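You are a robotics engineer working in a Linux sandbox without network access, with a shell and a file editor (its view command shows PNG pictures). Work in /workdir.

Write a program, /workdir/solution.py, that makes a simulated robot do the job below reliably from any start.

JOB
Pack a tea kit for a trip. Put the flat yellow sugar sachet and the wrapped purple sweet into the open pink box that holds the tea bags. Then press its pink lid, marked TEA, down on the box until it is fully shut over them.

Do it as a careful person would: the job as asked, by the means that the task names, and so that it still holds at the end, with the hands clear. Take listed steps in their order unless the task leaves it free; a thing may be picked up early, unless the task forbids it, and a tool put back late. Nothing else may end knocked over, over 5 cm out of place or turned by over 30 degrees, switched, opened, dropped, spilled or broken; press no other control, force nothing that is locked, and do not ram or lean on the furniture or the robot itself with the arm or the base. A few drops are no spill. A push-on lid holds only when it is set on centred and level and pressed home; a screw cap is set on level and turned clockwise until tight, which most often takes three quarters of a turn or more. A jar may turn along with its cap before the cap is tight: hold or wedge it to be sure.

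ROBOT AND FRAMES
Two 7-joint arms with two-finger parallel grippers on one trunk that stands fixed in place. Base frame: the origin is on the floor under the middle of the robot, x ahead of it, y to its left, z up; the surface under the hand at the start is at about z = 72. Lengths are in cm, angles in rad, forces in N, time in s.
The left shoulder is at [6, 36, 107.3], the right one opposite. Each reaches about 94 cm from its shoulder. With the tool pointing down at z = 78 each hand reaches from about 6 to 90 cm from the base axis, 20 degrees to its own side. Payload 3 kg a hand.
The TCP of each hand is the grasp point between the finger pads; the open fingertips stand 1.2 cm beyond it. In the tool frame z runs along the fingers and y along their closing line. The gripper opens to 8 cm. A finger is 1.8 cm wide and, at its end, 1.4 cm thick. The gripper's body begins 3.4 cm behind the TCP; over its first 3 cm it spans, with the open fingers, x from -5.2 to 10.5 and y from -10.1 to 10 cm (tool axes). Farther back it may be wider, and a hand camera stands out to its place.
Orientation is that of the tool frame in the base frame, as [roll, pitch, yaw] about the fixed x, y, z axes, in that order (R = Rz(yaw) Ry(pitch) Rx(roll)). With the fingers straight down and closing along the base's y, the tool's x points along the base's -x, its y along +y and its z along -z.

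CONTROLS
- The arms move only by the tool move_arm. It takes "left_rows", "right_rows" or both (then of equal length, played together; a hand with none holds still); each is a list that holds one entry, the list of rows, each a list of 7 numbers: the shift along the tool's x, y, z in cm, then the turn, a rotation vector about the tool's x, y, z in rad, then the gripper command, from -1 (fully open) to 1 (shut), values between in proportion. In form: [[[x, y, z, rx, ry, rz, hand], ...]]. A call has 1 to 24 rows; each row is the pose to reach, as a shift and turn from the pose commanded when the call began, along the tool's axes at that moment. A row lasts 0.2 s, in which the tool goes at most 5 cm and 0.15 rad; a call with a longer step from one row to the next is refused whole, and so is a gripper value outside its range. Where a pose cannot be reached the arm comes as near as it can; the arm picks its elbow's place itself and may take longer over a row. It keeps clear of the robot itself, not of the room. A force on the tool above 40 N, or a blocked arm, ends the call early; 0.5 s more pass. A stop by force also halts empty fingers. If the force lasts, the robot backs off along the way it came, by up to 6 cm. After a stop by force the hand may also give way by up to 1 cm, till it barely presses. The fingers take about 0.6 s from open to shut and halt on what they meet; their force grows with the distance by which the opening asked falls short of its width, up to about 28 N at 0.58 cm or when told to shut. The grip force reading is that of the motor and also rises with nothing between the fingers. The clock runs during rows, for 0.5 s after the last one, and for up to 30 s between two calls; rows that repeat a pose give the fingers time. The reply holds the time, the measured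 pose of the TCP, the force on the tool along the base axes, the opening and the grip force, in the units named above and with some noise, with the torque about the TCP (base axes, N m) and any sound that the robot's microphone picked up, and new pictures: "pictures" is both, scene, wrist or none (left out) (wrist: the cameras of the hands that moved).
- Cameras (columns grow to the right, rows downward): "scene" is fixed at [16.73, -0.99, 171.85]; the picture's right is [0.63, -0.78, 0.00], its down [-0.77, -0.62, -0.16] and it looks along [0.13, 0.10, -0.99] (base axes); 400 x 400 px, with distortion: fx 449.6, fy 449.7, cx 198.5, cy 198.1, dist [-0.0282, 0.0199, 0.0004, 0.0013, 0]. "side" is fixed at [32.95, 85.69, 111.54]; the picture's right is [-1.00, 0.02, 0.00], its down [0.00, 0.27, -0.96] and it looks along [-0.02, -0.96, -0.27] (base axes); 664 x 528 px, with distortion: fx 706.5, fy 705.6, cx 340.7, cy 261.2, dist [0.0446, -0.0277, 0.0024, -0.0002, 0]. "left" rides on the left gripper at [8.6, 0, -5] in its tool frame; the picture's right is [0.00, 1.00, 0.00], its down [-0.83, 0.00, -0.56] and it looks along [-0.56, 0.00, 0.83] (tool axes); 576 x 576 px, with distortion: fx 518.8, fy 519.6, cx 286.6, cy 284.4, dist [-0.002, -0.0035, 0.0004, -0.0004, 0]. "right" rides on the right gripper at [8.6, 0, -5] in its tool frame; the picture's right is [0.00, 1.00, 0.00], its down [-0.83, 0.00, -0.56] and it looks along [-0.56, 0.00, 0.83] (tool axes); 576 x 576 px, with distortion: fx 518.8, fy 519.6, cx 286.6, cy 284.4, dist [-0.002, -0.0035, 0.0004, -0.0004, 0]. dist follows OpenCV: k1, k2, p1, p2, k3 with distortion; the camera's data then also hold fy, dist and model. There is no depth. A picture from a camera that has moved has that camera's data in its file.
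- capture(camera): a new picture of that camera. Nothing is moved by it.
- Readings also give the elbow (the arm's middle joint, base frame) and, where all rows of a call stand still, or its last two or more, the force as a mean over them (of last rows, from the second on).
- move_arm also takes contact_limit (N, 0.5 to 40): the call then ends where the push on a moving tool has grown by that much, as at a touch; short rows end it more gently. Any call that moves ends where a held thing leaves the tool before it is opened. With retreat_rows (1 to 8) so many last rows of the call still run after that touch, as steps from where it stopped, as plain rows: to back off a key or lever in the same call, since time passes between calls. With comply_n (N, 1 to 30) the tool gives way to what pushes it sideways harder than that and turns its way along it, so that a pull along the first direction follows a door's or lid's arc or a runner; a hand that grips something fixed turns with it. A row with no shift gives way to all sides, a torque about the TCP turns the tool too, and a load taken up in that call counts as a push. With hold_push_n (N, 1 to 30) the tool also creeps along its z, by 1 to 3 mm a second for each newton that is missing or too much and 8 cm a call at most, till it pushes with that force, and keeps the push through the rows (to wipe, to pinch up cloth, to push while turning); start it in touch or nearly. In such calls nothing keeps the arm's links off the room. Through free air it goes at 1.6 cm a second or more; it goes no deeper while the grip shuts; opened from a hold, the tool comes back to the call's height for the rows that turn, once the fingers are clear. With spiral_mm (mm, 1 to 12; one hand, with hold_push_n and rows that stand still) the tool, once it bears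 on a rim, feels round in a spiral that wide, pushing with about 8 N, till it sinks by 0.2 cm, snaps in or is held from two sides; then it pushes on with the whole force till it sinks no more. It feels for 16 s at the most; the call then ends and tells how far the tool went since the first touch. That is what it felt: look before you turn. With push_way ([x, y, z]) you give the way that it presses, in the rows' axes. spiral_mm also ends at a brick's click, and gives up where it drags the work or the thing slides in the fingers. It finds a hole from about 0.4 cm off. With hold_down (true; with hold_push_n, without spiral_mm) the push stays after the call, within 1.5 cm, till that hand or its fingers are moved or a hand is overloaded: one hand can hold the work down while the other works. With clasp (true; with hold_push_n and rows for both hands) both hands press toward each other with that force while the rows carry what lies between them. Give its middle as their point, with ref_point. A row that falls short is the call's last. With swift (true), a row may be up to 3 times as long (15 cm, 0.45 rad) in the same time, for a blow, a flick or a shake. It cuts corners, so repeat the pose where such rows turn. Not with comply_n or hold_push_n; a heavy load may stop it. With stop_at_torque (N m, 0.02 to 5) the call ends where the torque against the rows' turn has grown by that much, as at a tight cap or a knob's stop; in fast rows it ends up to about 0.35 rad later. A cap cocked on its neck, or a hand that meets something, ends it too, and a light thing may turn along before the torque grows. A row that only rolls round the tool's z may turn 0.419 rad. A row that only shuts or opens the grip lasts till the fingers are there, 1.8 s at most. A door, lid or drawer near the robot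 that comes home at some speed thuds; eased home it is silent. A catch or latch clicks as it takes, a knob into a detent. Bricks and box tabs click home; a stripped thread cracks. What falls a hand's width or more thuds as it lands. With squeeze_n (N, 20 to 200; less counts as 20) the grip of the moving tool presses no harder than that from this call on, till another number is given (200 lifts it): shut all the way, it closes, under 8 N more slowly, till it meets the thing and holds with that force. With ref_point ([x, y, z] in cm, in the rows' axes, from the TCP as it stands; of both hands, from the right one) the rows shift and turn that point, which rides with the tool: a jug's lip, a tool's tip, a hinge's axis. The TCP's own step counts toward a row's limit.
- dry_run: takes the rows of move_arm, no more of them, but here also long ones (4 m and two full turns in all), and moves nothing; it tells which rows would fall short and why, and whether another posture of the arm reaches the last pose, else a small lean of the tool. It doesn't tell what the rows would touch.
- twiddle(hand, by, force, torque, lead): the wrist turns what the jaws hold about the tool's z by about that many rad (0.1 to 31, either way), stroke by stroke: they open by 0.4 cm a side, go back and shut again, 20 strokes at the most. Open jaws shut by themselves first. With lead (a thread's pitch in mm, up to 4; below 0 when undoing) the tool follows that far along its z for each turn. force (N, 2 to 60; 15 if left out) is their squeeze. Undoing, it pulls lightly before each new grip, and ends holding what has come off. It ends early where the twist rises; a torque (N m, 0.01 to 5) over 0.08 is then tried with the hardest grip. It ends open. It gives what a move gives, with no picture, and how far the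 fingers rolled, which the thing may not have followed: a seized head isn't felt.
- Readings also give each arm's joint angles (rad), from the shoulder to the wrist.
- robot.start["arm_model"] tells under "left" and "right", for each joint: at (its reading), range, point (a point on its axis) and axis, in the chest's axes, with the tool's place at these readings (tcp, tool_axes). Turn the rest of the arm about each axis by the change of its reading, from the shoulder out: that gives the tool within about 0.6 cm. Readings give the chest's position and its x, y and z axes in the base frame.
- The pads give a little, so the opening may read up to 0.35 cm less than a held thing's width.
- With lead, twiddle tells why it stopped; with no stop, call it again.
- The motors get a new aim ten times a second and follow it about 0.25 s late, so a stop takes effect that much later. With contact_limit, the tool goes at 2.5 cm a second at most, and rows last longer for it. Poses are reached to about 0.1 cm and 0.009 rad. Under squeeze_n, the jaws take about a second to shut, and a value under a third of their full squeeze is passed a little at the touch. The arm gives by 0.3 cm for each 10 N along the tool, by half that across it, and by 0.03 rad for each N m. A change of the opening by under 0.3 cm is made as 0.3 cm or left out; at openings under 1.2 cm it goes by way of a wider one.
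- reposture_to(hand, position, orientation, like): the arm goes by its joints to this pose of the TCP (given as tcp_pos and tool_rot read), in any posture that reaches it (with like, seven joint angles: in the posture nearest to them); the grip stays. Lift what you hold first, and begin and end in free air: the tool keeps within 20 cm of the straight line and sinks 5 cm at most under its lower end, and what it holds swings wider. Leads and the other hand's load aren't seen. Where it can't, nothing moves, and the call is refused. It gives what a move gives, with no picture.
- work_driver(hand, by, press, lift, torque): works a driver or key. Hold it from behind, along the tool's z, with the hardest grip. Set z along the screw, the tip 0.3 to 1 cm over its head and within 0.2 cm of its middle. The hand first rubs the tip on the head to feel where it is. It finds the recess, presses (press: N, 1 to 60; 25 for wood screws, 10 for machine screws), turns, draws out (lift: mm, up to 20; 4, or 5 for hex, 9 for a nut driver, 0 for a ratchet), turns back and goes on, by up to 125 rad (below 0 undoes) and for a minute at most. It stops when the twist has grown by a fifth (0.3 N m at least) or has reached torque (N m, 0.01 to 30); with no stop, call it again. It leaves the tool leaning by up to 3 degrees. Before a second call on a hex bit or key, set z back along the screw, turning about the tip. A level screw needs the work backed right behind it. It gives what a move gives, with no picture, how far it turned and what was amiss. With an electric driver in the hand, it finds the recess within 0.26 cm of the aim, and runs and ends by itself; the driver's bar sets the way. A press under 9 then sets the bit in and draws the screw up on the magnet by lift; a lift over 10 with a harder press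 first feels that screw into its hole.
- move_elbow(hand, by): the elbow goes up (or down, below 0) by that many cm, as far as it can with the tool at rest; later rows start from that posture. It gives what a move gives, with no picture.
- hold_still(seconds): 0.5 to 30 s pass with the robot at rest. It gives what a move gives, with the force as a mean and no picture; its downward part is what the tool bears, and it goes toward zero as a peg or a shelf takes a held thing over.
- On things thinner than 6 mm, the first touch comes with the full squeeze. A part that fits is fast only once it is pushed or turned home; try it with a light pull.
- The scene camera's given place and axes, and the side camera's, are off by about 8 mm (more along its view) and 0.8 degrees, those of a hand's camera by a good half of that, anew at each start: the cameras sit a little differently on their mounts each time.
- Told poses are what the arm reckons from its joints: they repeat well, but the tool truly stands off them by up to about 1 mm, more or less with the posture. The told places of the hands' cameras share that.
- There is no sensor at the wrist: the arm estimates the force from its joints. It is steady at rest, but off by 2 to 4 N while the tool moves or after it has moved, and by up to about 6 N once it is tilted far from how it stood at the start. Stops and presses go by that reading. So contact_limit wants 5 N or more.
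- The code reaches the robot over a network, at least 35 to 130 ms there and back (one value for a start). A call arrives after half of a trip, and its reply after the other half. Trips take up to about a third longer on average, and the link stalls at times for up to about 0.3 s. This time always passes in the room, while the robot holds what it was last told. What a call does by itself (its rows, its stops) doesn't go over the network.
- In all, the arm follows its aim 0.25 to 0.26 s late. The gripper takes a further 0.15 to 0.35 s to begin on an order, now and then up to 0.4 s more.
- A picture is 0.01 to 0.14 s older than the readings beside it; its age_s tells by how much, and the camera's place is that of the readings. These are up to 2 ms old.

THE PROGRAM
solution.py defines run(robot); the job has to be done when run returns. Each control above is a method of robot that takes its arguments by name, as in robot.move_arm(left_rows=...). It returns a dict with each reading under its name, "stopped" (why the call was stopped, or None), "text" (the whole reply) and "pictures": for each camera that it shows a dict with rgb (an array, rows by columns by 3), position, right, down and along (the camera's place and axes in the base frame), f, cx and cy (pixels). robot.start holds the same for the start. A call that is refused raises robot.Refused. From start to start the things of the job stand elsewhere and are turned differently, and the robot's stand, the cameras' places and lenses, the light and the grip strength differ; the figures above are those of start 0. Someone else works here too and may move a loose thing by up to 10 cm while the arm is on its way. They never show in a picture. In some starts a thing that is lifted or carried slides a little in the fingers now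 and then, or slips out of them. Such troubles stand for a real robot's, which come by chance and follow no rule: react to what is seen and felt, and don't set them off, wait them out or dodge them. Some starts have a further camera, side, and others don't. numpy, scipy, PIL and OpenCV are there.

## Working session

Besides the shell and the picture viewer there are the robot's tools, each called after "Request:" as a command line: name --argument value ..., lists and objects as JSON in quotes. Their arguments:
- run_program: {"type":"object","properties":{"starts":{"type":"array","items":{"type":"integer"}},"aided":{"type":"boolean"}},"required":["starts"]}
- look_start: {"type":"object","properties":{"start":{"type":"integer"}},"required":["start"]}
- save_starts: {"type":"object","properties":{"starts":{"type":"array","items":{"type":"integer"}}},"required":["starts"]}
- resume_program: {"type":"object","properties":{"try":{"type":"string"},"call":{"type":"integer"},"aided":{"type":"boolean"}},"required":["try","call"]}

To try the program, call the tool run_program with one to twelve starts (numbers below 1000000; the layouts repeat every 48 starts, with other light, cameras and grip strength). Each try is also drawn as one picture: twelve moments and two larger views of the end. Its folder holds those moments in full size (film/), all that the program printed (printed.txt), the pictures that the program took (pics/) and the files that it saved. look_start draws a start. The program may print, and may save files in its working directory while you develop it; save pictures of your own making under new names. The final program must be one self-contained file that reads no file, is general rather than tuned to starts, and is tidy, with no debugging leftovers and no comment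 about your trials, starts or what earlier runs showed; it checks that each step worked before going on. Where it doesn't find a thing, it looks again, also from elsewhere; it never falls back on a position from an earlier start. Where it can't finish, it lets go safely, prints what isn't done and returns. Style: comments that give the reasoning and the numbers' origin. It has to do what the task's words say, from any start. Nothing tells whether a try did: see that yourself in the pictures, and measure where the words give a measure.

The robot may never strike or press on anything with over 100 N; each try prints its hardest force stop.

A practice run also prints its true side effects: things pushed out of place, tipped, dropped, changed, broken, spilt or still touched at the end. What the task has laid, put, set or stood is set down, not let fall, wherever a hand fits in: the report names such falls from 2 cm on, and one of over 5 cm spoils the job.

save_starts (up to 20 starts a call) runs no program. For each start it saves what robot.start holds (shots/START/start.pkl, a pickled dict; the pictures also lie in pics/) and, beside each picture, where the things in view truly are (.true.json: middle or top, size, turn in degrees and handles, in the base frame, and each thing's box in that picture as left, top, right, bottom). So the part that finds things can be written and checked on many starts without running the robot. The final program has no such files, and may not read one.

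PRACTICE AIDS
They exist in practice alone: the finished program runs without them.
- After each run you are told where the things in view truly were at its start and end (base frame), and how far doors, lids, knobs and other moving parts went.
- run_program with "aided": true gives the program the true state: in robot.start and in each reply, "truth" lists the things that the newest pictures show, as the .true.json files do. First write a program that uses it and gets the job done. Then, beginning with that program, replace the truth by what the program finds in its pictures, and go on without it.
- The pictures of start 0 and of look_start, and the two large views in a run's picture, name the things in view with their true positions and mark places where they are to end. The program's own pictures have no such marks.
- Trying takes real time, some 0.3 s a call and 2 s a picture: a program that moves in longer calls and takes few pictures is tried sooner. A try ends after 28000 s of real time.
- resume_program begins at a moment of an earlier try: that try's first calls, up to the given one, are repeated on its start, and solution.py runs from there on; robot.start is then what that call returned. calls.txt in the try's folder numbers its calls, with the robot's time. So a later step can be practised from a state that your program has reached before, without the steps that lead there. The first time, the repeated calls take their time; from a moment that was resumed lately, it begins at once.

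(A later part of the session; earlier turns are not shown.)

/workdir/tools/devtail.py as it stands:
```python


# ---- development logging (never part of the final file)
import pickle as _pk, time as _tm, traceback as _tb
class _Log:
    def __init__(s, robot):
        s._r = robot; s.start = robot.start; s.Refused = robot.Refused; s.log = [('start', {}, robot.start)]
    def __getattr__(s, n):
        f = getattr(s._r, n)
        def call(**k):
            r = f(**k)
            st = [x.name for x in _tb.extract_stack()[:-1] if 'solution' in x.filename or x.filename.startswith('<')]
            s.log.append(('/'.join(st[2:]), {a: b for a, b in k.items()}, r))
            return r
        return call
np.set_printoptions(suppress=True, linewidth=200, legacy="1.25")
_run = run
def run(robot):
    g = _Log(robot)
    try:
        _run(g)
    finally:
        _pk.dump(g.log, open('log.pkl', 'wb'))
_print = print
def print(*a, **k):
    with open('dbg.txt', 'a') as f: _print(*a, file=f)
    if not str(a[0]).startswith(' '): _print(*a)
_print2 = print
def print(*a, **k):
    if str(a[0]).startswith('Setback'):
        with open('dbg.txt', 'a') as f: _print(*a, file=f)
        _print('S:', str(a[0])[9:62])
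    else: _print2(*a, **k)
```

```bash
cd /workdir; ls; ls tools src; wc -l src/*.py; cat tools/build.sh; cat src/a_head.py
```

```text
__pycache__
pics
runs
shots
solution.py
src
start0
tmp
tools
src:
a_head.py
b_vision.py
c_arm.py
d_job.py

tools:
base.py
build.sh
calls.py
col.py
devtail.py
e1.py
e2.py
e3.py
e4.py
e5.py
endst.py
feas.py
hold.py
lib.py
mont.py
moved.py
post.py
shape.py
shape2.py
shape3.py
show.py
summ.py
summ2.py
t_cast.py
t_dims.py
t_f.py
t_fit.py
t_hand.py
t_hl.py
t_in.py
t_lab.py
t_lab2.py
t_lid.py
t_rel.py
t_spot.py
x1.py
x2.py
x3.py
x4.py
xhead.py
xp.py
  100 src/a_head.py
  402 src/b_vision.py
  148 src/c_arm.py
  500 src/d_job.py
 1150 total
#!/bin/bash
# usage: build.sh [final | extra.py ...]
cd /workdir
if [ "$1" = final ]; then cat src/[a-z]_*.py | grep -v '#DBG$' | python3 -c "import sys;print(sys.stdin.read().rstrip())" > solution.py
else cat src/[a-z]_*.py "$@" tools/devtail.py > solution.py; fi
python3 -m py_compile solution.py && wc -l solution.py
"""Pack the tea kit: sugar sachet and sweet into the open tea box, then shut its lid.

The scene camera only says roughly where things are. Everything that needs
precision is measured with a hand camera, whose mounting error is first
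calibrated on the tea box. The lid has about 1 mm of play on the box, so a
held thing and the box are measured in one and the same picture just before
they meet. Lengths are in cm, angles in rad, forces in N.
"""
from contextlib import suppress
from functools import cached_property
from itertools import product

import cv2
import numpy as np
from scipy import ndimage
from scipy.spatial.transform import Rotation

SACHET, SWEET, LID, BOX, SHUT_BOX = "sachet", "sweet", "lid", "tea box", "shut box"

TABLE = 72.0            # from the task
RIM = 4.6               # the box's height
LID_HEIGHT = 1.1
SHUT_HEIGHT = 5.0       # the lid's skirt reaches 0.7 down over the rim
ON_BOX = TABLE + 3.5    # a lid's middle lies at 3.9 or more on the box, at 2 to 3 leaning against it


# ------------------------------------------------------------------ geometry

def pose(position, rotation):
    result = np.eye(4)
    result[:3, :3], result[:3, 3] = rotation, position
    return result


def upright(x, y, z, yaw):
    return pose([x, y, z], Rotation.from_euler("z", yaw).as_matrix())


def offset(step):
    """The pose for a shift and a rotation vector, six numbers in all."""
    return pose(step[:3], Rotation.from_rotvec(step[3:]).as_matrix())


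def step_of(transform):
    return np.r_[transform[:3, 3], Rotation.from_matrix(transform[:3, :3]).as_rotvec()]


def apply(transform, points):
    return points @ transform[:3, :3].T + transform[:3, 3]


def at_height(transform, z):
    return pose([*transform[:2, 3], z], transform[:3, :3])


def levelled(transform):
    return upright(*transform[:3, 3], yaw_of(transform))


def apart(first, second):
    return np.linalg.norm(first[:2, 3] - second[:2, 3])


def tilt_of(transform):
    return np.arccos(np.clip(transform[2, 2], -1, 1))


def yaw_of(transform):
    return np.arctan2(transform[1, 0], transform[0, 0])


def wrap(angle, period=2 * np.pi):
    return (angle + period / 2) % period - period / 2


def ring(length, width, radius, z, facets=6):
    """A rectangle with rounded corners, level at height z."""
    points = []
    for quarter, (sx, sy) in enumerate(((1, 1), (-1, 1), (-1, -1), (1, -1))):
        for angle in (quarter + np.linspace(0, 1, facets + 1)) * np.pi / 2:
            points.append([sx * (length / 2 - radius) + radius * np.cos(angle),
                           sy * (width / 2 - radius) + radius * np.sin(angle), z])
    return np.array(points)


# Convex outlines, measured in close-up pictures. Each thing's origin is the
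# middle of its underside and its x runs along its length.
BOX_RIM = ring(9.2, 6.6, 1.2, RIM - 0.03)
BOX_FOOT = ring(9.2, 6.6, 1.2, 0.6)             # below this the wall curves inward
LID_TOP = ring(10.06, 7.44, 1.5, LID_HEIGHT - 0.1, 4)       # its edge is chamfered
LID_SHAPE = np.vstack([ring(10.06, 7.44, 1.5, 0.0, 4), LID_TOP])
SHAPES = {
    BOX: np.vstack([BOX_FOOT, BOX_RIM]),
    LID: LID_SHAPE,
    SHUT_BOX: np.vstack([BOX_FOOT, LID_SHAPE + [0, 0, SHUT_HEIGHT - LID_HEIGHT]]),
    SACHET: np.vstack([ring(10.0, 1.8, 0.0, 0.2, 0), ring(10.0, 1.8, 0.0, 0.45, 0)]),
    SWEET: np.vstack([ring(3.6, 2.0, 0.0, 0.55, 0), ring(1.8, 1.6, 0.0, 1.1, 0)]),
}
```

```bash
cd /workdir; cat src/b_vision.py
```

```text
# -------------------------------------------------------------------- vision

def sample(image, pixels, outside=0.0):
    return ndimage.map_coordinates(np.asarray(image, np.float32), [pixels[..., 1], pixels[..., 0]],
                                   order=1, cval=outside)


class Shot:
    """One picture, its camera, and the colour masks drawn from it."""

    def __init__(self, picture, camera=None, casts=None):
        self.rgb = np.asarray(picture["rgb"], np.float32)
        axes = np.column_stack([picture["right"], picture["down"], picture["along"]])
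        told = pose(picture["position"], Rotation.from_matrix(axes).as_matrix())
        self.camera = told if camera is None else camera
        self.focal = np.array([picture["f"], picture.get("fy", picture["f"])], float)
        self.centre = np.array([picture["cx"], picture["cy"]], float)
        self.dist = np.array(picture.get("dist", np.zeros(5)), float)
        self.casts = [] if casts is None else casts             # what this camera's pictures said of its cast
        self.hidden = np.zeros(self.rgb.shape[:2], bool)        # covered by something in the hand

    def project(self, points):
        local = (points - self.camera[:3, 3]) @ self.camera[:3, :3]
        depth = np.maximum(local[..., 2], 0.1)
        x, y = (np.clip(local[..., i] / depth, -1.5, 1.5) for i in (0, 1))
        k1, k2, p1, p2, k3 = self.dist
        r2 = x * x + y * y
        scale = 1 + r2 * (k1 + r2 * (k2 + r2 * k3))
        return np.stack([x * scale + 2 * p1 * x * y + p2 * (r2 + 2 * x * x),
                         y * scale + 2 * p2 * x * y + p1 * (r2 + 2 * y * y)], -1) * self.focal + self.centre

    def on_level(self, pixels, z):
        """Where the rays through these pixels meet the level plane at height z."""
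        plain = (np.asarray(pixels, float).reshape(-1, 1, 2) - self.centre) / self.focal
        plain = cv2.undistortPoints(plain, np.eye(3), self.dist)[:, 0]
        rays = np.c_[plain, np.ones(len(plain))] @ self.camera[:3, :3].T
        return self.camera[:3, 3] + rays * ((z - self.camera[2, 3]) / np.minimum(rays[:, 2:], -0.05))

    def pixels_per_cm(self, point):
        return self.focal[0] / np.linalg.norm(point - self.camera[:3, 3])

    def holds(self, pixels, border=0):
        size = np.array(self.rgb.shape[1::-1])
        return ((pixels >= border) & (pixels <= size - 1 - border)).all(-1)

    def region(self, points):
        """The part of the picture that the convex hull of these points covers."""
        mask = np.zeros(self.rgb.shape[:2], np.uint8)
        cv2.fillConvexPoly(mask, cv2.convexHull(self.project(points).round().astype(np.int32)), 1)
        return mask > 0

    @cached_property
    def tones(self):
        """ln(red/green), ln(blue/green), and brightness as a multiple of the table's.

        Ratios do not depend on exposure or shade. The table is the darker part
        of what is not pink, so that part gives its brightness and the camera's
        colour cast. Sheen tints it too, so the cast is the median over all of the
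        camera's pictures, and only 70 % of it is taken out.
        """
        smooth = cv2.GaussianBlur(self.rgb, (0, 0), 0.8) + 4
        value = smooth.max(2)
        red, blue = np.log(smooth[..., 0] / smooth[..., 1]), np.log(smooth[..., 2] / smooth[..., 1])
        dark = np.percentile(value, 20)
        table = value < 1.25 * dark
        self.casts.append([np.median(red[table]) - 0.03, np.median(blue[table]) + 0.06])
        cast = np.clip(0.7 * np.median(self.casts, 0), -0.06, 0.06)
        red, blue = red - cast[0], blue - cast[1]
        return red, blue, value / np.percentile(value[table | (red + blue < 0.11)], 25)

    @cached_property
    def rosy(self):
        """Pink in hue, however dark: shaded walls, but also their mirror image in the table."""
        red, blue, _ = self.tones
        return (red > 0.06) & (red + blue > 0.11) & (blue > -0.05) & (blue < red + 0.04)

    @cached_property
    def masks(self):
        """Typical (red, blue) tones: pink (0.17, 0.06), purple (0.11, 0.31), yellow
        (0, -1.3); the table (0.04, -0.06), cups (-0.07, 0), the sponge's foam (0.1, -0.6).
        """
        red, blue, light = self.tones
        pink = self.rosy & (light > 1.6)
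        purple = (red > 0.0) & (blue > 0.17) & (blue > red + 0.07) & (light > 1.4)
        yellow = (abs(red) < 0.16) & (blue < -0.8) & (light > 1.1)
        return {BOX: pink, LID: pink, SHUT_BOX: pink, SWEET: purple, SACHET: yellow}

    @cached_property
    def labels(self):
        """Bright patches that are bluer than what lies all round them: paper and print on a pink lid."""
        red, blue, light = self.tones
        bluish = cv2.GaussianBlur((blue - red).astype(np.float32), (0, 0), 1.2)
        patches = (cv2.morphologyEx(bluish, cv2.MORPH_TOPHAT, np.ones((45, 45))) > 0.07) & (light > 1.6)
        return ndimage.binary_closing(patches, np.ones((7, 7)))       # in bright light only the print shows

    @cached_property
    def pink_solids(self):
        """Pink things as filled areas: labels and the box's inside count too."""
        closed = cv2.morphologyEx((self.masks[BOX] & ~self.hidden).astype(np.uint8), cv2.MORPH_CLOSE, np.ones((5, 5)))
        return ndimage.binary_fill_holes(closed)

    def silhouette(self, name, where, spacing):
        """Points of a shape (its own frame) on its outline in the picture, and outward normals."""
        shape = SHAPES[name]
        pixels = self.project(apply(where, shape))
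        first = cv2.convexHull(pixels.astype(np.float32), returnPoints=False)[:, 0]
        second = np.roll(first, -1)
        sides = pixels[second] - pixels[first]
        lengths = np.linalg.norm(sides, axis=1) + 1e-9
        ends = np.cumsum(lengths)
        along = np.arange(spacing / 2, ends[-1], spacing)
        side = np.searchsorted(ends, along)
        left = ((ends[side] - along) / lengths[side])[:, None]
        normals = np.c_[sides[side, 1], -sides[side, 0]] / lengths[side, None]
        return shape[first[side]] * left + shape[second[side]] * (1 - left), normals

    def edges(self, name, where, reach):
        """Look up to reach pixels across a pink shape's outline for its true edge.

        That is the steepest drop in brightness from something rosy to something
        not pink. Drops are compared as ratios, so the shaded foot of a wall wins
        over a crease higher up. Returns outline points, their normals, the edge
        pixels, and how many points were in view.
        """
        points, normals = self.silhouette(name, where, 5.0)
        pixels = self.project(apply(where, points))
        seen = self.holds(pixels, 8) & (sample(self.hidden, pixels) == 0)
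        points, normals, pixels = points[seen], normals[seen], pixels[seen]
        across = np.arange(-reach - 1.5, reach + 1.6, 0.5)

        def profile(image, shift):
            return sample(image, pixels[:, None] + normals[:, None] * (across + shift)[:, None], np.nan)

        bright = cv2.GaussianBlur(self.rgb[..., 0], (0, 0), 0.7) + 4
        before, after = profile(bright, -1), profile(bright, 1)
        drop = np.nan_to_num(before - after)
        valid = ((np.fmax(profile(self.rosy, -2), profile(self.rosy, -6)) > 0.5) & (drop > 6)
                 & (profile(self.tones[2], -3) > 1.0) & (profile(self.masks[name], 5) < 0.5))
        merit = np.where(valid, drop / np.nan_to_num(before + after, nan=1.0), 0)[:, 3:-3]
        window = merit.argmax(1)[:, None] + np.arange(7)
        weight = np.take_along_axis(drop, window, 1)
        weight = np.maximum(weight - weight.max(1, keepdims=True) / 2, 1e-9)
        found = pixels + normals * ((weight * across[window]).sum(1) / weight.sum(1))[:, None]
        good = merit.any(1)
        return points[good], normals[good], found[good], len(points)


def fit_edges(name, shots, placing, spread, reaches):
    """Adjust some numbers until a shape's outline lies on the edges in the shots.

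    placing(numbers, shot) gives the shape's pose; the numbers start at zero and
    are expected within spread of it. Returns them and, for each shot, the share
    of the outline in view that has an edge within 1.5 pixels.
    """
    spread = np.asarray(spread, float)
    numbers = np.zeros(len(spread))

    def gaps(trial):
        return [((shot.project(apply(placing(trial, shot), points)) - found) * normals).sum(1)
                for shot, (points, normals, found, _) in zip(shots, edges)]

    for reach in reaches:
        edges = [shot.edges(name, placing(numbers, shot), reach) for shot in shots]
        for _ in range(4):
            gap = np.concatenate(gaps(numbers))
            slope = np.column_stack([(np.concatenate(gaps(numbers + nudge)) - gap) / 1e-4
                                     for nudge in 1e-4 * np.eye(len(numbers))])
            # Cauchy weights: edges of other things nearby must not pull.
            weight = 1 / (1 + (gap / max(0.7, reach / 4)) ** 2)
            numbers = numbers - np.linalg.solve(slope.T @ (slope * weight[:, None]) + np.diag(spread ** -2),
                                                slope.T @ (gap * weight) + numbers / spread ** 2)
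    return numbers, [(abs(gap) < 1.5).sum() / max(edge[3], 30) for gap, edge in zip(gaps(numbers), edges)]


# How far a pose may give in a fit: x, y, z, then turns about them. A thing on
# the table is level, but the arm's told pose is off by up to 1 mm.
STANDING = (2, 2, 0.02, 0.001, 0.001, 0.5)
ROUGHLY_STANDING = (2, 2, 0.15, 0.002, 0.002, 0.5)
IN_HAND = (1, 0.1, 0.2, 0.01, 0.1, 0.02)


def fit(name, shot, guess, spread=STANDING, reaches=(24, 12, 6, 3, 2)):
    numbers, (support,) = fit_edges(name, [shot], lambda step, _: guess @ offset(step), spread, reaches)
    return guess @ offset(numbers), support


def best_match(name, shot, seed):
    """The place and turn near seed at which a pink shape best bounds a pink area."""
    solid = shot.pink_solids.astype(np.float32)
    scale = shot.pixels_per_cm(seed)
    grid = np.arange(-3, 3.1, 0.3)
    shifts = np.array([[x, y, 0] for x in grid for y in grid])
    best = (-np.inf, None)
    for yaw in np.radians(np.arange(0, 180, 7.5)):
        where = upright(seed[0], seed[1], TABLE, yaw)
        points, normals = shot.silhouette(name, where, 0.8 * scale)
        pixels = shot.project(apply(where, points) + shifts[:, None])
        across = normals * max(0.3 * scale, 1.5)
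        score = (sample(solid, pixels - across, 0.5) - sample(solid, pixels + across, 0.5)).mean(1)
        if score.max() > best[0]:
            best = (score.max(), upright(*(where[:3, 3] + shifts[score.argmax()]), yaw))
    return best


def spot_pink(name, shot):
    """Poses that the open box or the loose lid may have, the likeliest first."""
    depth = cv2.distanceTransform(np.pad(shot.pink_solids, 1).astype(np.uint8), cv2.DIST_L2, 5)[1:-1, 1:-1]
    found = []
    for _ in range(6):
        row, column = np.unravel_index(depth.argmax(), depth.shape)
        seed = shot.on_level([column, row], TABLE + (0.5 if name == LID else RIM / 2))[0]
        scale = shot.pixels_per_cm(seed)
        if depth[row, column] < 1.2 * scale:
            break
        score, where = best_match(name, shot, seed)
        cv2.circle(depth, (int(column), int(row)), int(4 * scale), 0, -1)
        depth[shot.region(apply(where, SHAPES[name]))] = 0
        # A lid is pink but for its label (7 % of it); the box shows its tea bags.
        top = shot.region(apply(where, LID_TOP if name == LID else BOX_RIM))
        hollow = (top & ~shot.masks[name]).sum() / max(top.sum(), 1)
        if score > 0.3 and (hollow > 0.22) == (name == BOX):
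            rival = best_match(SHUT_BOX, shot, seed)[0] if name == LID else 0.0
            found.append((score - max(rival - score, 0.0) * 3, where))
    return [where for _, where in sorted(found, key=lambda entry: -entry[0])]


# Length, width, area and height of the patch that marks a thing: all of the
# sachet and the sweet, and the label in the lid's middle.
MARKS = {SACHET: (10.0, 1.8, 17.0, 0.35), SWEET: (3.6, 2.0, 6.0, 0.6), LID: (3.6, 1.6, 5.5, LID_HEIGHT)}


def spot_marks(name, shot, base=TABLE):
    """Poses at height base that a thing may have by its mark, the best match in size first."""
    length, width, area, height = MARKS[name]
    mask = shot.labels if name == LID else shot.masks[name]
    mask = cv2.morphologyEx(mask.astype(np.uint8), cv2.MORPH_CLOSE, np.ones((3, 3)))
    found = []
    for contour in cv2.findContours(mask, cv2.RETR_LIST, cv2.CHAIN_APPROX_NONE)[0]:
        if len(contour) < 12:
            continue
        outline = shot.on_level(contour[:, 0], base + height)[:, :2].astype(np.float32)
        moments = cv2.moments(outline)
        if not 0.2 * area < moments["m00"] < 2.0 * area or not fits_in(name, shot, contour[:, 0].astype(float)):
            continue
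        yaw = 0.5 * np.arctan2(2 * moments["mu11"], moments["mu20"] - moments["mu02"])
        axes = np.array([[np.cos(yaw), np.sin(yaw)], [-np.sin(yaw), np.cos(yaw)]])
        low, high = (outline @ axes.T).min(0), (outline @ axes.T).max(0)
        misfit = abs(np.log((high - low) / [length, width])).sum()
        if misfit < 1.2:
            found.append((misfit, upright(*((low + high) / 2 @ axes), base, yaw)))
    return [where for _, where in sorted(found, key=lambda entry: entry[0])]


def fits_in(name, shot, contour):
    """A label has bright pink all round it. Its print is purple, but unlike the sweet it lies on white."""
    middle, light = contour.mean(0), shot.tones[2]
    if name == LID:
        return (sample(shot.masks[LID] & ~shot.labels, middle + (contour - middle) * 2.0) > 0.5).mean() > 0.85
    return np.median(sample(light, middle + (contour - middle) * 1.3)) < 1.2 * np.median(sample(light, contour)) + 0.8


def spot(name, shot):
    return spot_pink(name, shot) if name in (BOX, LID) else spot_marks(name, shot)


def nearest(found, guess):
    """The pose nearest to guess, turned end for end if that suits it better; None if there is none."""
    if not found:
        return None
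    best = min(found, key=lambda where: apart(where, guess))
    return upright(*best[:3, 3], yaw_of(guess) + wrap(yaw_of(best) - yaw_of(guess), np.pi))


def measure(name, shot, guess, least=0.7):
    """The pose of the thing on the table that a hand camera shows nearest to guess, or None."""
    found = spot(name, shot)
    if name in (BOX, LID):
        # The shut sugar box has the same lid, but 4 cm higher up it looks too big to fit.
        fits = [fit(name, shot, where, ROUGHLY_STANDING) for where in found + [at_height(guess, TABLE)]]
        found = [at_height(where, TABLE) for where, support in fits if support > least and abs(where[2, 3] - TABLE) < 1.5]
    return nearest(found, guess)


def locate(name, shots, guess):
    """The pose near guess, at whatever height, on which views from several sides agree best; or None."""
    best = (1.5, None)          # two views must agree to within 0.4
    for z in TABLE + np.arange(0.0, 7.0, 0.2):
        found = [nearest(spot_marks(name, shot, z), guess) for shot in shots]
        found = [where for where in found if where is not None and apart(where, guess) < 7.0]
        for where in found:
            votes = np.array([max(1 - apart(where, other) / 0.8, 0) for other in found])
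            if votes.sum() > best[0]:
                steps = [step_of(np.linalg.inv(where) @ nearest([other], where)) for other in found]
                best = (votes.sum(), where @ offset(np.average(steps, 0, votes)))
    where = best[1]
    if name == LID and where is not None and where[2, 3] > ON_BOX:        # there its outline stands clear
        step, _ = fit_edges(LID, shots, lambda step, _: where @ offset(step), [0.3] * 3 + [0.1] * 3, (14, 8, 4, 2))
        print("   on box", where[:3, 3].round(2), step.round(3), np.round(_, 2))  #DBG
        return where @ upright(*step[:3], step[5])
    return where


def held_sachet(shot, hand, depth):
    """The sachet's pose in the frame of the hand that holds it; None if it is gone.

    Only the end toward the camera is in clear view. It is 1.9 wide, so it
    looks too narrow if the sachet lies farther down than the given depth.
    """
    parts, _ = ndimage.label(ndimage.binary_closing(shot.masks[SACHET], iterations=2))
    gap = shot.region(apply(hand, ring(2.0, 1.0, 0.0, 0.3 - depth, 0) + [0.5, 0, 0]))
    counts = np.bincount(parts[gap], minlength=2)[1:]
    if counts.max() < 0.25 * gap.sum():
        return None
    rows, columns = np.nonzero(parts == counts.argmax() + 1)
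    points = apply(np.linalg.inv(hand), shot.on_level(np.c_[columns, rows], hand[2, 3] - depth + 0.3))
    end = np.percentile(points[:, 0], 99.9)
    across = np.percentile(points[points[:, 0] > end - 0.8, 1], [0.1, 99.9])
    print("   held sachet", round(end, 2), across.round(2), round(1.9 / max(across[1] - across[0], 0.1), 3))  #DBG
    if not 1.4 < across[1] - across[0] < 2.6:
        return None
    return upright(0, 0, -depth, np.arctan2(across.mean(), end)) @ upright(end - 5.0, 0, 0, 0)


def lies_inside(name, shots, box):
    """Whether a thing shows within the box's opening and lies nowhere on its rim.

    A wall may hide it from all sides but one, and from one side it may seem to cover the rim.
    """
    within, over = [], []
    for shot in shots:
        where = fit(BOX, shot, box)[0]
        opening = shot.region(apply(where, ring(8.6, 6.0, 0.9, RIM)))
        rim = shot.region(apply(where, BOX_RIM)) & ~shot.region(apply(where, ring(8.8, 6.2, 1.0, RIM)))
        mask = shot.masks[name]
        if name == SWEET and rim.any():         # the box's light tints it pink, so it is judged against the rim
            red, blue, _ = shot.tones
            mask = ndimage.binary_opening((blue - red > np.median((blue - red)[rim]) + 0.12)
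                                          & (blue > np.median(blue[rim]) + 0.08))
        pixel_area = shot.pixels_per_cm(where[:3, 3] + [0, 0, RIM]) ** -2
        within.append((mask & opening).sum() * pixel_area)
        over.append((mask & rim).sum() * pixel_area)
    print("   inside", name, np.round(within, 2), np.round(over, 3))  #DBG
    return max(within) > (4.0 if name == SACHET else 0.7) and sum(area > 0.05 for area in over) < 2


class Surroundings:
    """How far each spot round a thing lies from whatever could be in the hand's way.

    A point in space is free if some view shows bare table through it. Views
    from four sides thus carve out the neighbours' true outlines, and get rid of
    the glare on the table, which moves with the camera.
    """

    CELL, REACH = 0.2, 40.0

    def __init__(self, name, where, box, shots, older_shots):
        """Older shots only serve for tall things, which the job does not move."""
        ticks = np.arange(-self.REACH, self.REACH, self.CELL)
        self.spots = np.dstack(np.meshgrid(ticks, ticks)) + where[:2, 3]
        bare, low = [], []
        for shot in shots + older_shots:
            itself = ndimage.binary_dilation(shot.region(apply(where, SHAPES[name])), iterations=8)
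            light = shot.tones[2]
            small = shot.pink_solids | shot.masks[SACHET] | shot.masks[SWEET]
            bare.append(itself | ~(small | (light > 2.2) | (shot.rosy & (light > 1.2))))
            low.append(bare[-1] | ndimage.binary_dilation(small | shot.rosy, iterations=3))
        # The thing itself may hide part of the box, so that is added from its known place.
        beside_box = (abs((self.spots - box[:2, 3]) @ box[:2, :2]) > [4.4, 3.1]).any(-1)
        # Everything bars the fingers, but the hand's body passes over the boxes.
        self.to_any = self.distances(self.free(shots, bare, 0.6) & self.free(shots, bare, RIM - 0.2) & beside_box)
        self.to_tall = self.distances(self.free(shots + older_shots, low, SHUT_HEIGHT + 0.3))

    def free(self, shots, masks, height):
        points = np.dstack([self.spots, np.full(self.spots.shape[:2], TABLE + height)])
        return np.any([sample(mask, shot.project(points)) > 0.5 for shot, mask in zip(shots, masks)], 0)

    def distances(self, free):
        """Negative inside things. Specks thinner than a cup's handle are noise."""
        taken = ndimage.binary_opening(~free, np.ones((3, 3)))
        cells = ndimage.distance_transform_edt(~taken) - ndimage.distance_transform_edt(taken)
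        return cells.astype(np.float32) * self.CELL

    def gap(self, distances, where, x_from, x_to, y_from, y_to):
        """The least distance within a rectangle in the frame of a pose."""
        part = np.mgrid[x_from:x_to:30j, y_from:y_to:30j, 0:0:1j].reshape(3, -1).T
        return sample(distances, (apply(where, part)[:, :2] - self.spots[0, 0]) / self.CELL).min()

    def room_for(self, name, where):
        length, width = SHAPES[name][:, :2].max(0)
        return self.gap(self.to_any, where, -length, length, -width, width)

    def body_gap(self, distances, hand):
        return min(self.gap(distances, hand, -2.6, 2.6, -10.1, 10.1),
                   self.gap(distances, hand, -5.2, 10.5, -1.7, 1.7))        # the camera on its stalk

    def clearance(self, hand, opening):
        """The least gap to a neighbour, for a hand lowered to the table at this pose."""
        inner, outer = opening / 2, opening / 2 + 2.6       # a finger thickens to 2.6 at its root
        return min(self.gap(self.to_any, hand, -1.0, 1.0, inner, outer),
                   self.gap(self.to_any, hand, -1.0, 1.0, -outer, -inner), self.body_gap(self.to_tall, hand))
```

```bash
cd /workdir; cat src/c_arm.py
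```

```text
# ---------------------------------------------------------------------- arms

FINGERS_DOWN = np.diag([1.0, -1.0, -1.0, 1.0])      # turns an upright frame into the tool's
FINGERTIP = 1.2                 # beyond the TCP
WIDE_OPEN = 8.0
CRUISE = TABLE + 14.0           # an empty hand passes 5 cm over the cups
# The TCP's level distance from the shoulder, fingers down: the elbow meets its
# stop at 29 and the arm is stretched out at 79.
NEAREST, FARTHEST = 31.0, 77.0
TOUCH = 6.0                     # the force reading is off by up to 4 N in motion


class Setback(Exception):
    """A step did not work out; the job looks again and repeats it."""


class Arm:
    """One arm. Its poses are upright frames at the TCP, with x toward the hand camera."""

    def __init__(self, robot, side):
        self.robot, self.side, self.reply = robot, side, robot.start
        self.sign = 1.0 if side == "left" else -1.0
        self.shoulder = np.array([6.0, 36.0 * self.sign])
        self.opening = WIDE_OPEN
        # The camera's pose on the hand. Its told place and the hand's differ by
        # up to 2 mm as the wrist turns, so it is read once and then calibrated.
        self.mount = np.linalg.inv(self.at) @ Shot(robot.start["pictures"][side]).camera
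        self.calibrated = False
        self.casts = []
        self.snapped = False        # whether the microphone has heard a lid snap home

    def reading(self, name):
        return np.asarray(self.reply[f"{self.side}_{name}"], float)

    @property
    def at(self):
        turn = Rotation.from_euler("xyz", self.reading("tool_rot"))
        return pose(self.reading("tcp_pos"), turn.as_matrix()) @ FINGERS_DOWN

    @property
    def width(self):
        return float(self.reading("grip_width"))

    def polar(self, where):
        """Distance and heading from the shoulder, height, and the wrist's twist.

        The twist counts from the middle of the last joint's range of +-2.87.
        """
        away = where[:2, 3] - self.shoulder
        heading = np.arctan2(away[1], away[0])
        twist = wrap(yaw_of(where) - np.pi - heading + self.sign * np.pi / 4)
        return np.array([np.linalg.norm(away), heading, where[2, 3], twist])

    def from_polar(self, distance, heading, z, twist):
        x, y = self.shoulder + distance * np.array([np.cos(heading), np.sin(heading)])
        return upright(x, y, z, twist + np.pi + heading - self.sign * np.pi / 4)

    def room(self, spots):
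        """How far spots (x, y) lie inside the ring that this arm works well in."""
        distance = np.linalg.norm(spots - self.shoulder, axis=-1)
        return np.minimum(distance - NEAREST, FARTHEST - distance)

    def within_ring(self, where):
        distance, *rest = self.polar(where)
        return self.from_polar(np.clip(distance, NEAREST, FARTHEST), *rest)

    def easier_way(self, where):
        """All the things look the same after half a turn: pick the way that twists the wrist less."""
        return where if abs(self.polar(where)[3]) <= np.pi / 2 else where @ upright(0, 0, 0, np.pi)

    def above(self, where, z, back=0.0):
        """A pose over a place, turned like it, drawn back toward the camera's side, within the ring."""
        return self.within_ring(self.easier_way(at_height(where, z)) @ upright(back, 0, 0, 0))

    def follow(self, path, **options):
        """Pass through these poses, one a row. Returns why the robot stopped early, or None."""
        grip = float(np.clip(1 - 2 * self.opening / WIDE_OPEN, -1, 1))
        for first in range(0, len(path), 24):
            to_tool = np.linalg.inv(self.at @ FINGERS_DOWN)
            rows = [[*map(float, step_of(to_tool @ where @ FINGERS_DOWN)), grip]
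                    for where in path[first:first + 24]]
            self.reply = self.robot.move_arm(**{f"{self.side}_rows": [rows]}, **options)
            self.snapped |= "snap" in self.reply["text"]
            if self.reply["stopped"]:
                return self.reply["stopped"]
        return None

    def line(self, goal, step=3.0):
        start = self.at
        change = step_of(np.linalg.inv(start) @ goal)
        count = int(max(np.linalg.norm(change[:3]) / step, np.linalg.norm(change[3:]) / 0.12)) + 1
        return [start @ offset(change * (k + 1) / count) for k in range(count)]

    def move(self, goal, step=3.0, **options):
        stopped = self.follow(self.line(goal, step), **options)
        if stopped:
            raise Setback(f"the {self.side} arm was stopped: {stopped}")

    def settle(self, goal, within=0.04):
        """Friction leaves the arm up to 1 mm off after each move, so it corrects until it is there."""
        for _ in range(6):
            if abs(step_of(np.linalg.inv(self.at) @ goal) * [1, 1, 0.5, 6, 6, 6]).max() < within:
                return
            self.move(goal)

    def feel(self, z, step, force=TOUCH):
        """Creep down toward height z; tells whether a touch ended that."""
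        return self.follow(self.line(at_height(self.at, z), step), contact_limit=force) is not None

    def rise_to(self, z, step=3.0):
        self.move(at_height(self.at, z), step)

    def swing(self, goal, height):
        """The way across to a goal, no lower than height. It goes round the shoulder, so it stays in the ring."""
        start, end = self.polar(self.at), self.polar(goal)
        start[2], end[2] = max(start[2], height), max(end[2], height)
        change = end - start
        length = np.linalg.norm([change[0], change[1] * max(start[0], end[0]), change[2]])
        count = int(max(length / 4.0, abs(change[1] + change[3]) / 0.12)) + 1
        return [self.from_polar(*(start + change * k / count)) for k in range(count + 1)]

    def travel(self, goal, height=CRUISE):
        """Up, across and down."""
        first, *path = self.swing(goal, height)
        if first[2, 3] > self.at[2, 3] + 0.3 or tilt_of(self.at) > 0.03:
            self.move(first)
        stopped = self.follow(path)
        if stopped:
            raise Setback(f"the {self.side} arm was stopped: {stopped}")
        if abs(step_of(np.linalg.inv(self.at) @ goal) / [1, 1, 1, 0.1, 0.1, 0.1]).max() > 0.3:
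            self.move(goal)

    def park(self):
        """Out to the arm's own side and high: clear of the other arm and of the scene camera's view."""
        goal = self.from_polar(42.0, 0.6 * self.sign, TABLE + 30.0, self.sign * np.pi / 4)
        if np.linalg.norm(goal[:3, 3] - self.at[:3, 3]) > 1.0:
            self.travel(goal, goal[2, 3])

    def grip(self, opening, **options):
        self.opening = opening
        self.move(self.at, **options)

    def look(self):
        """A picture from the hand camera. The row at rest keeps it from being older than the pose."""
        self.move(self.at, pictures="wrist")
        return Shot(self.reply["pictures"][self.side], self.at @ self.mount, self.casts)
```

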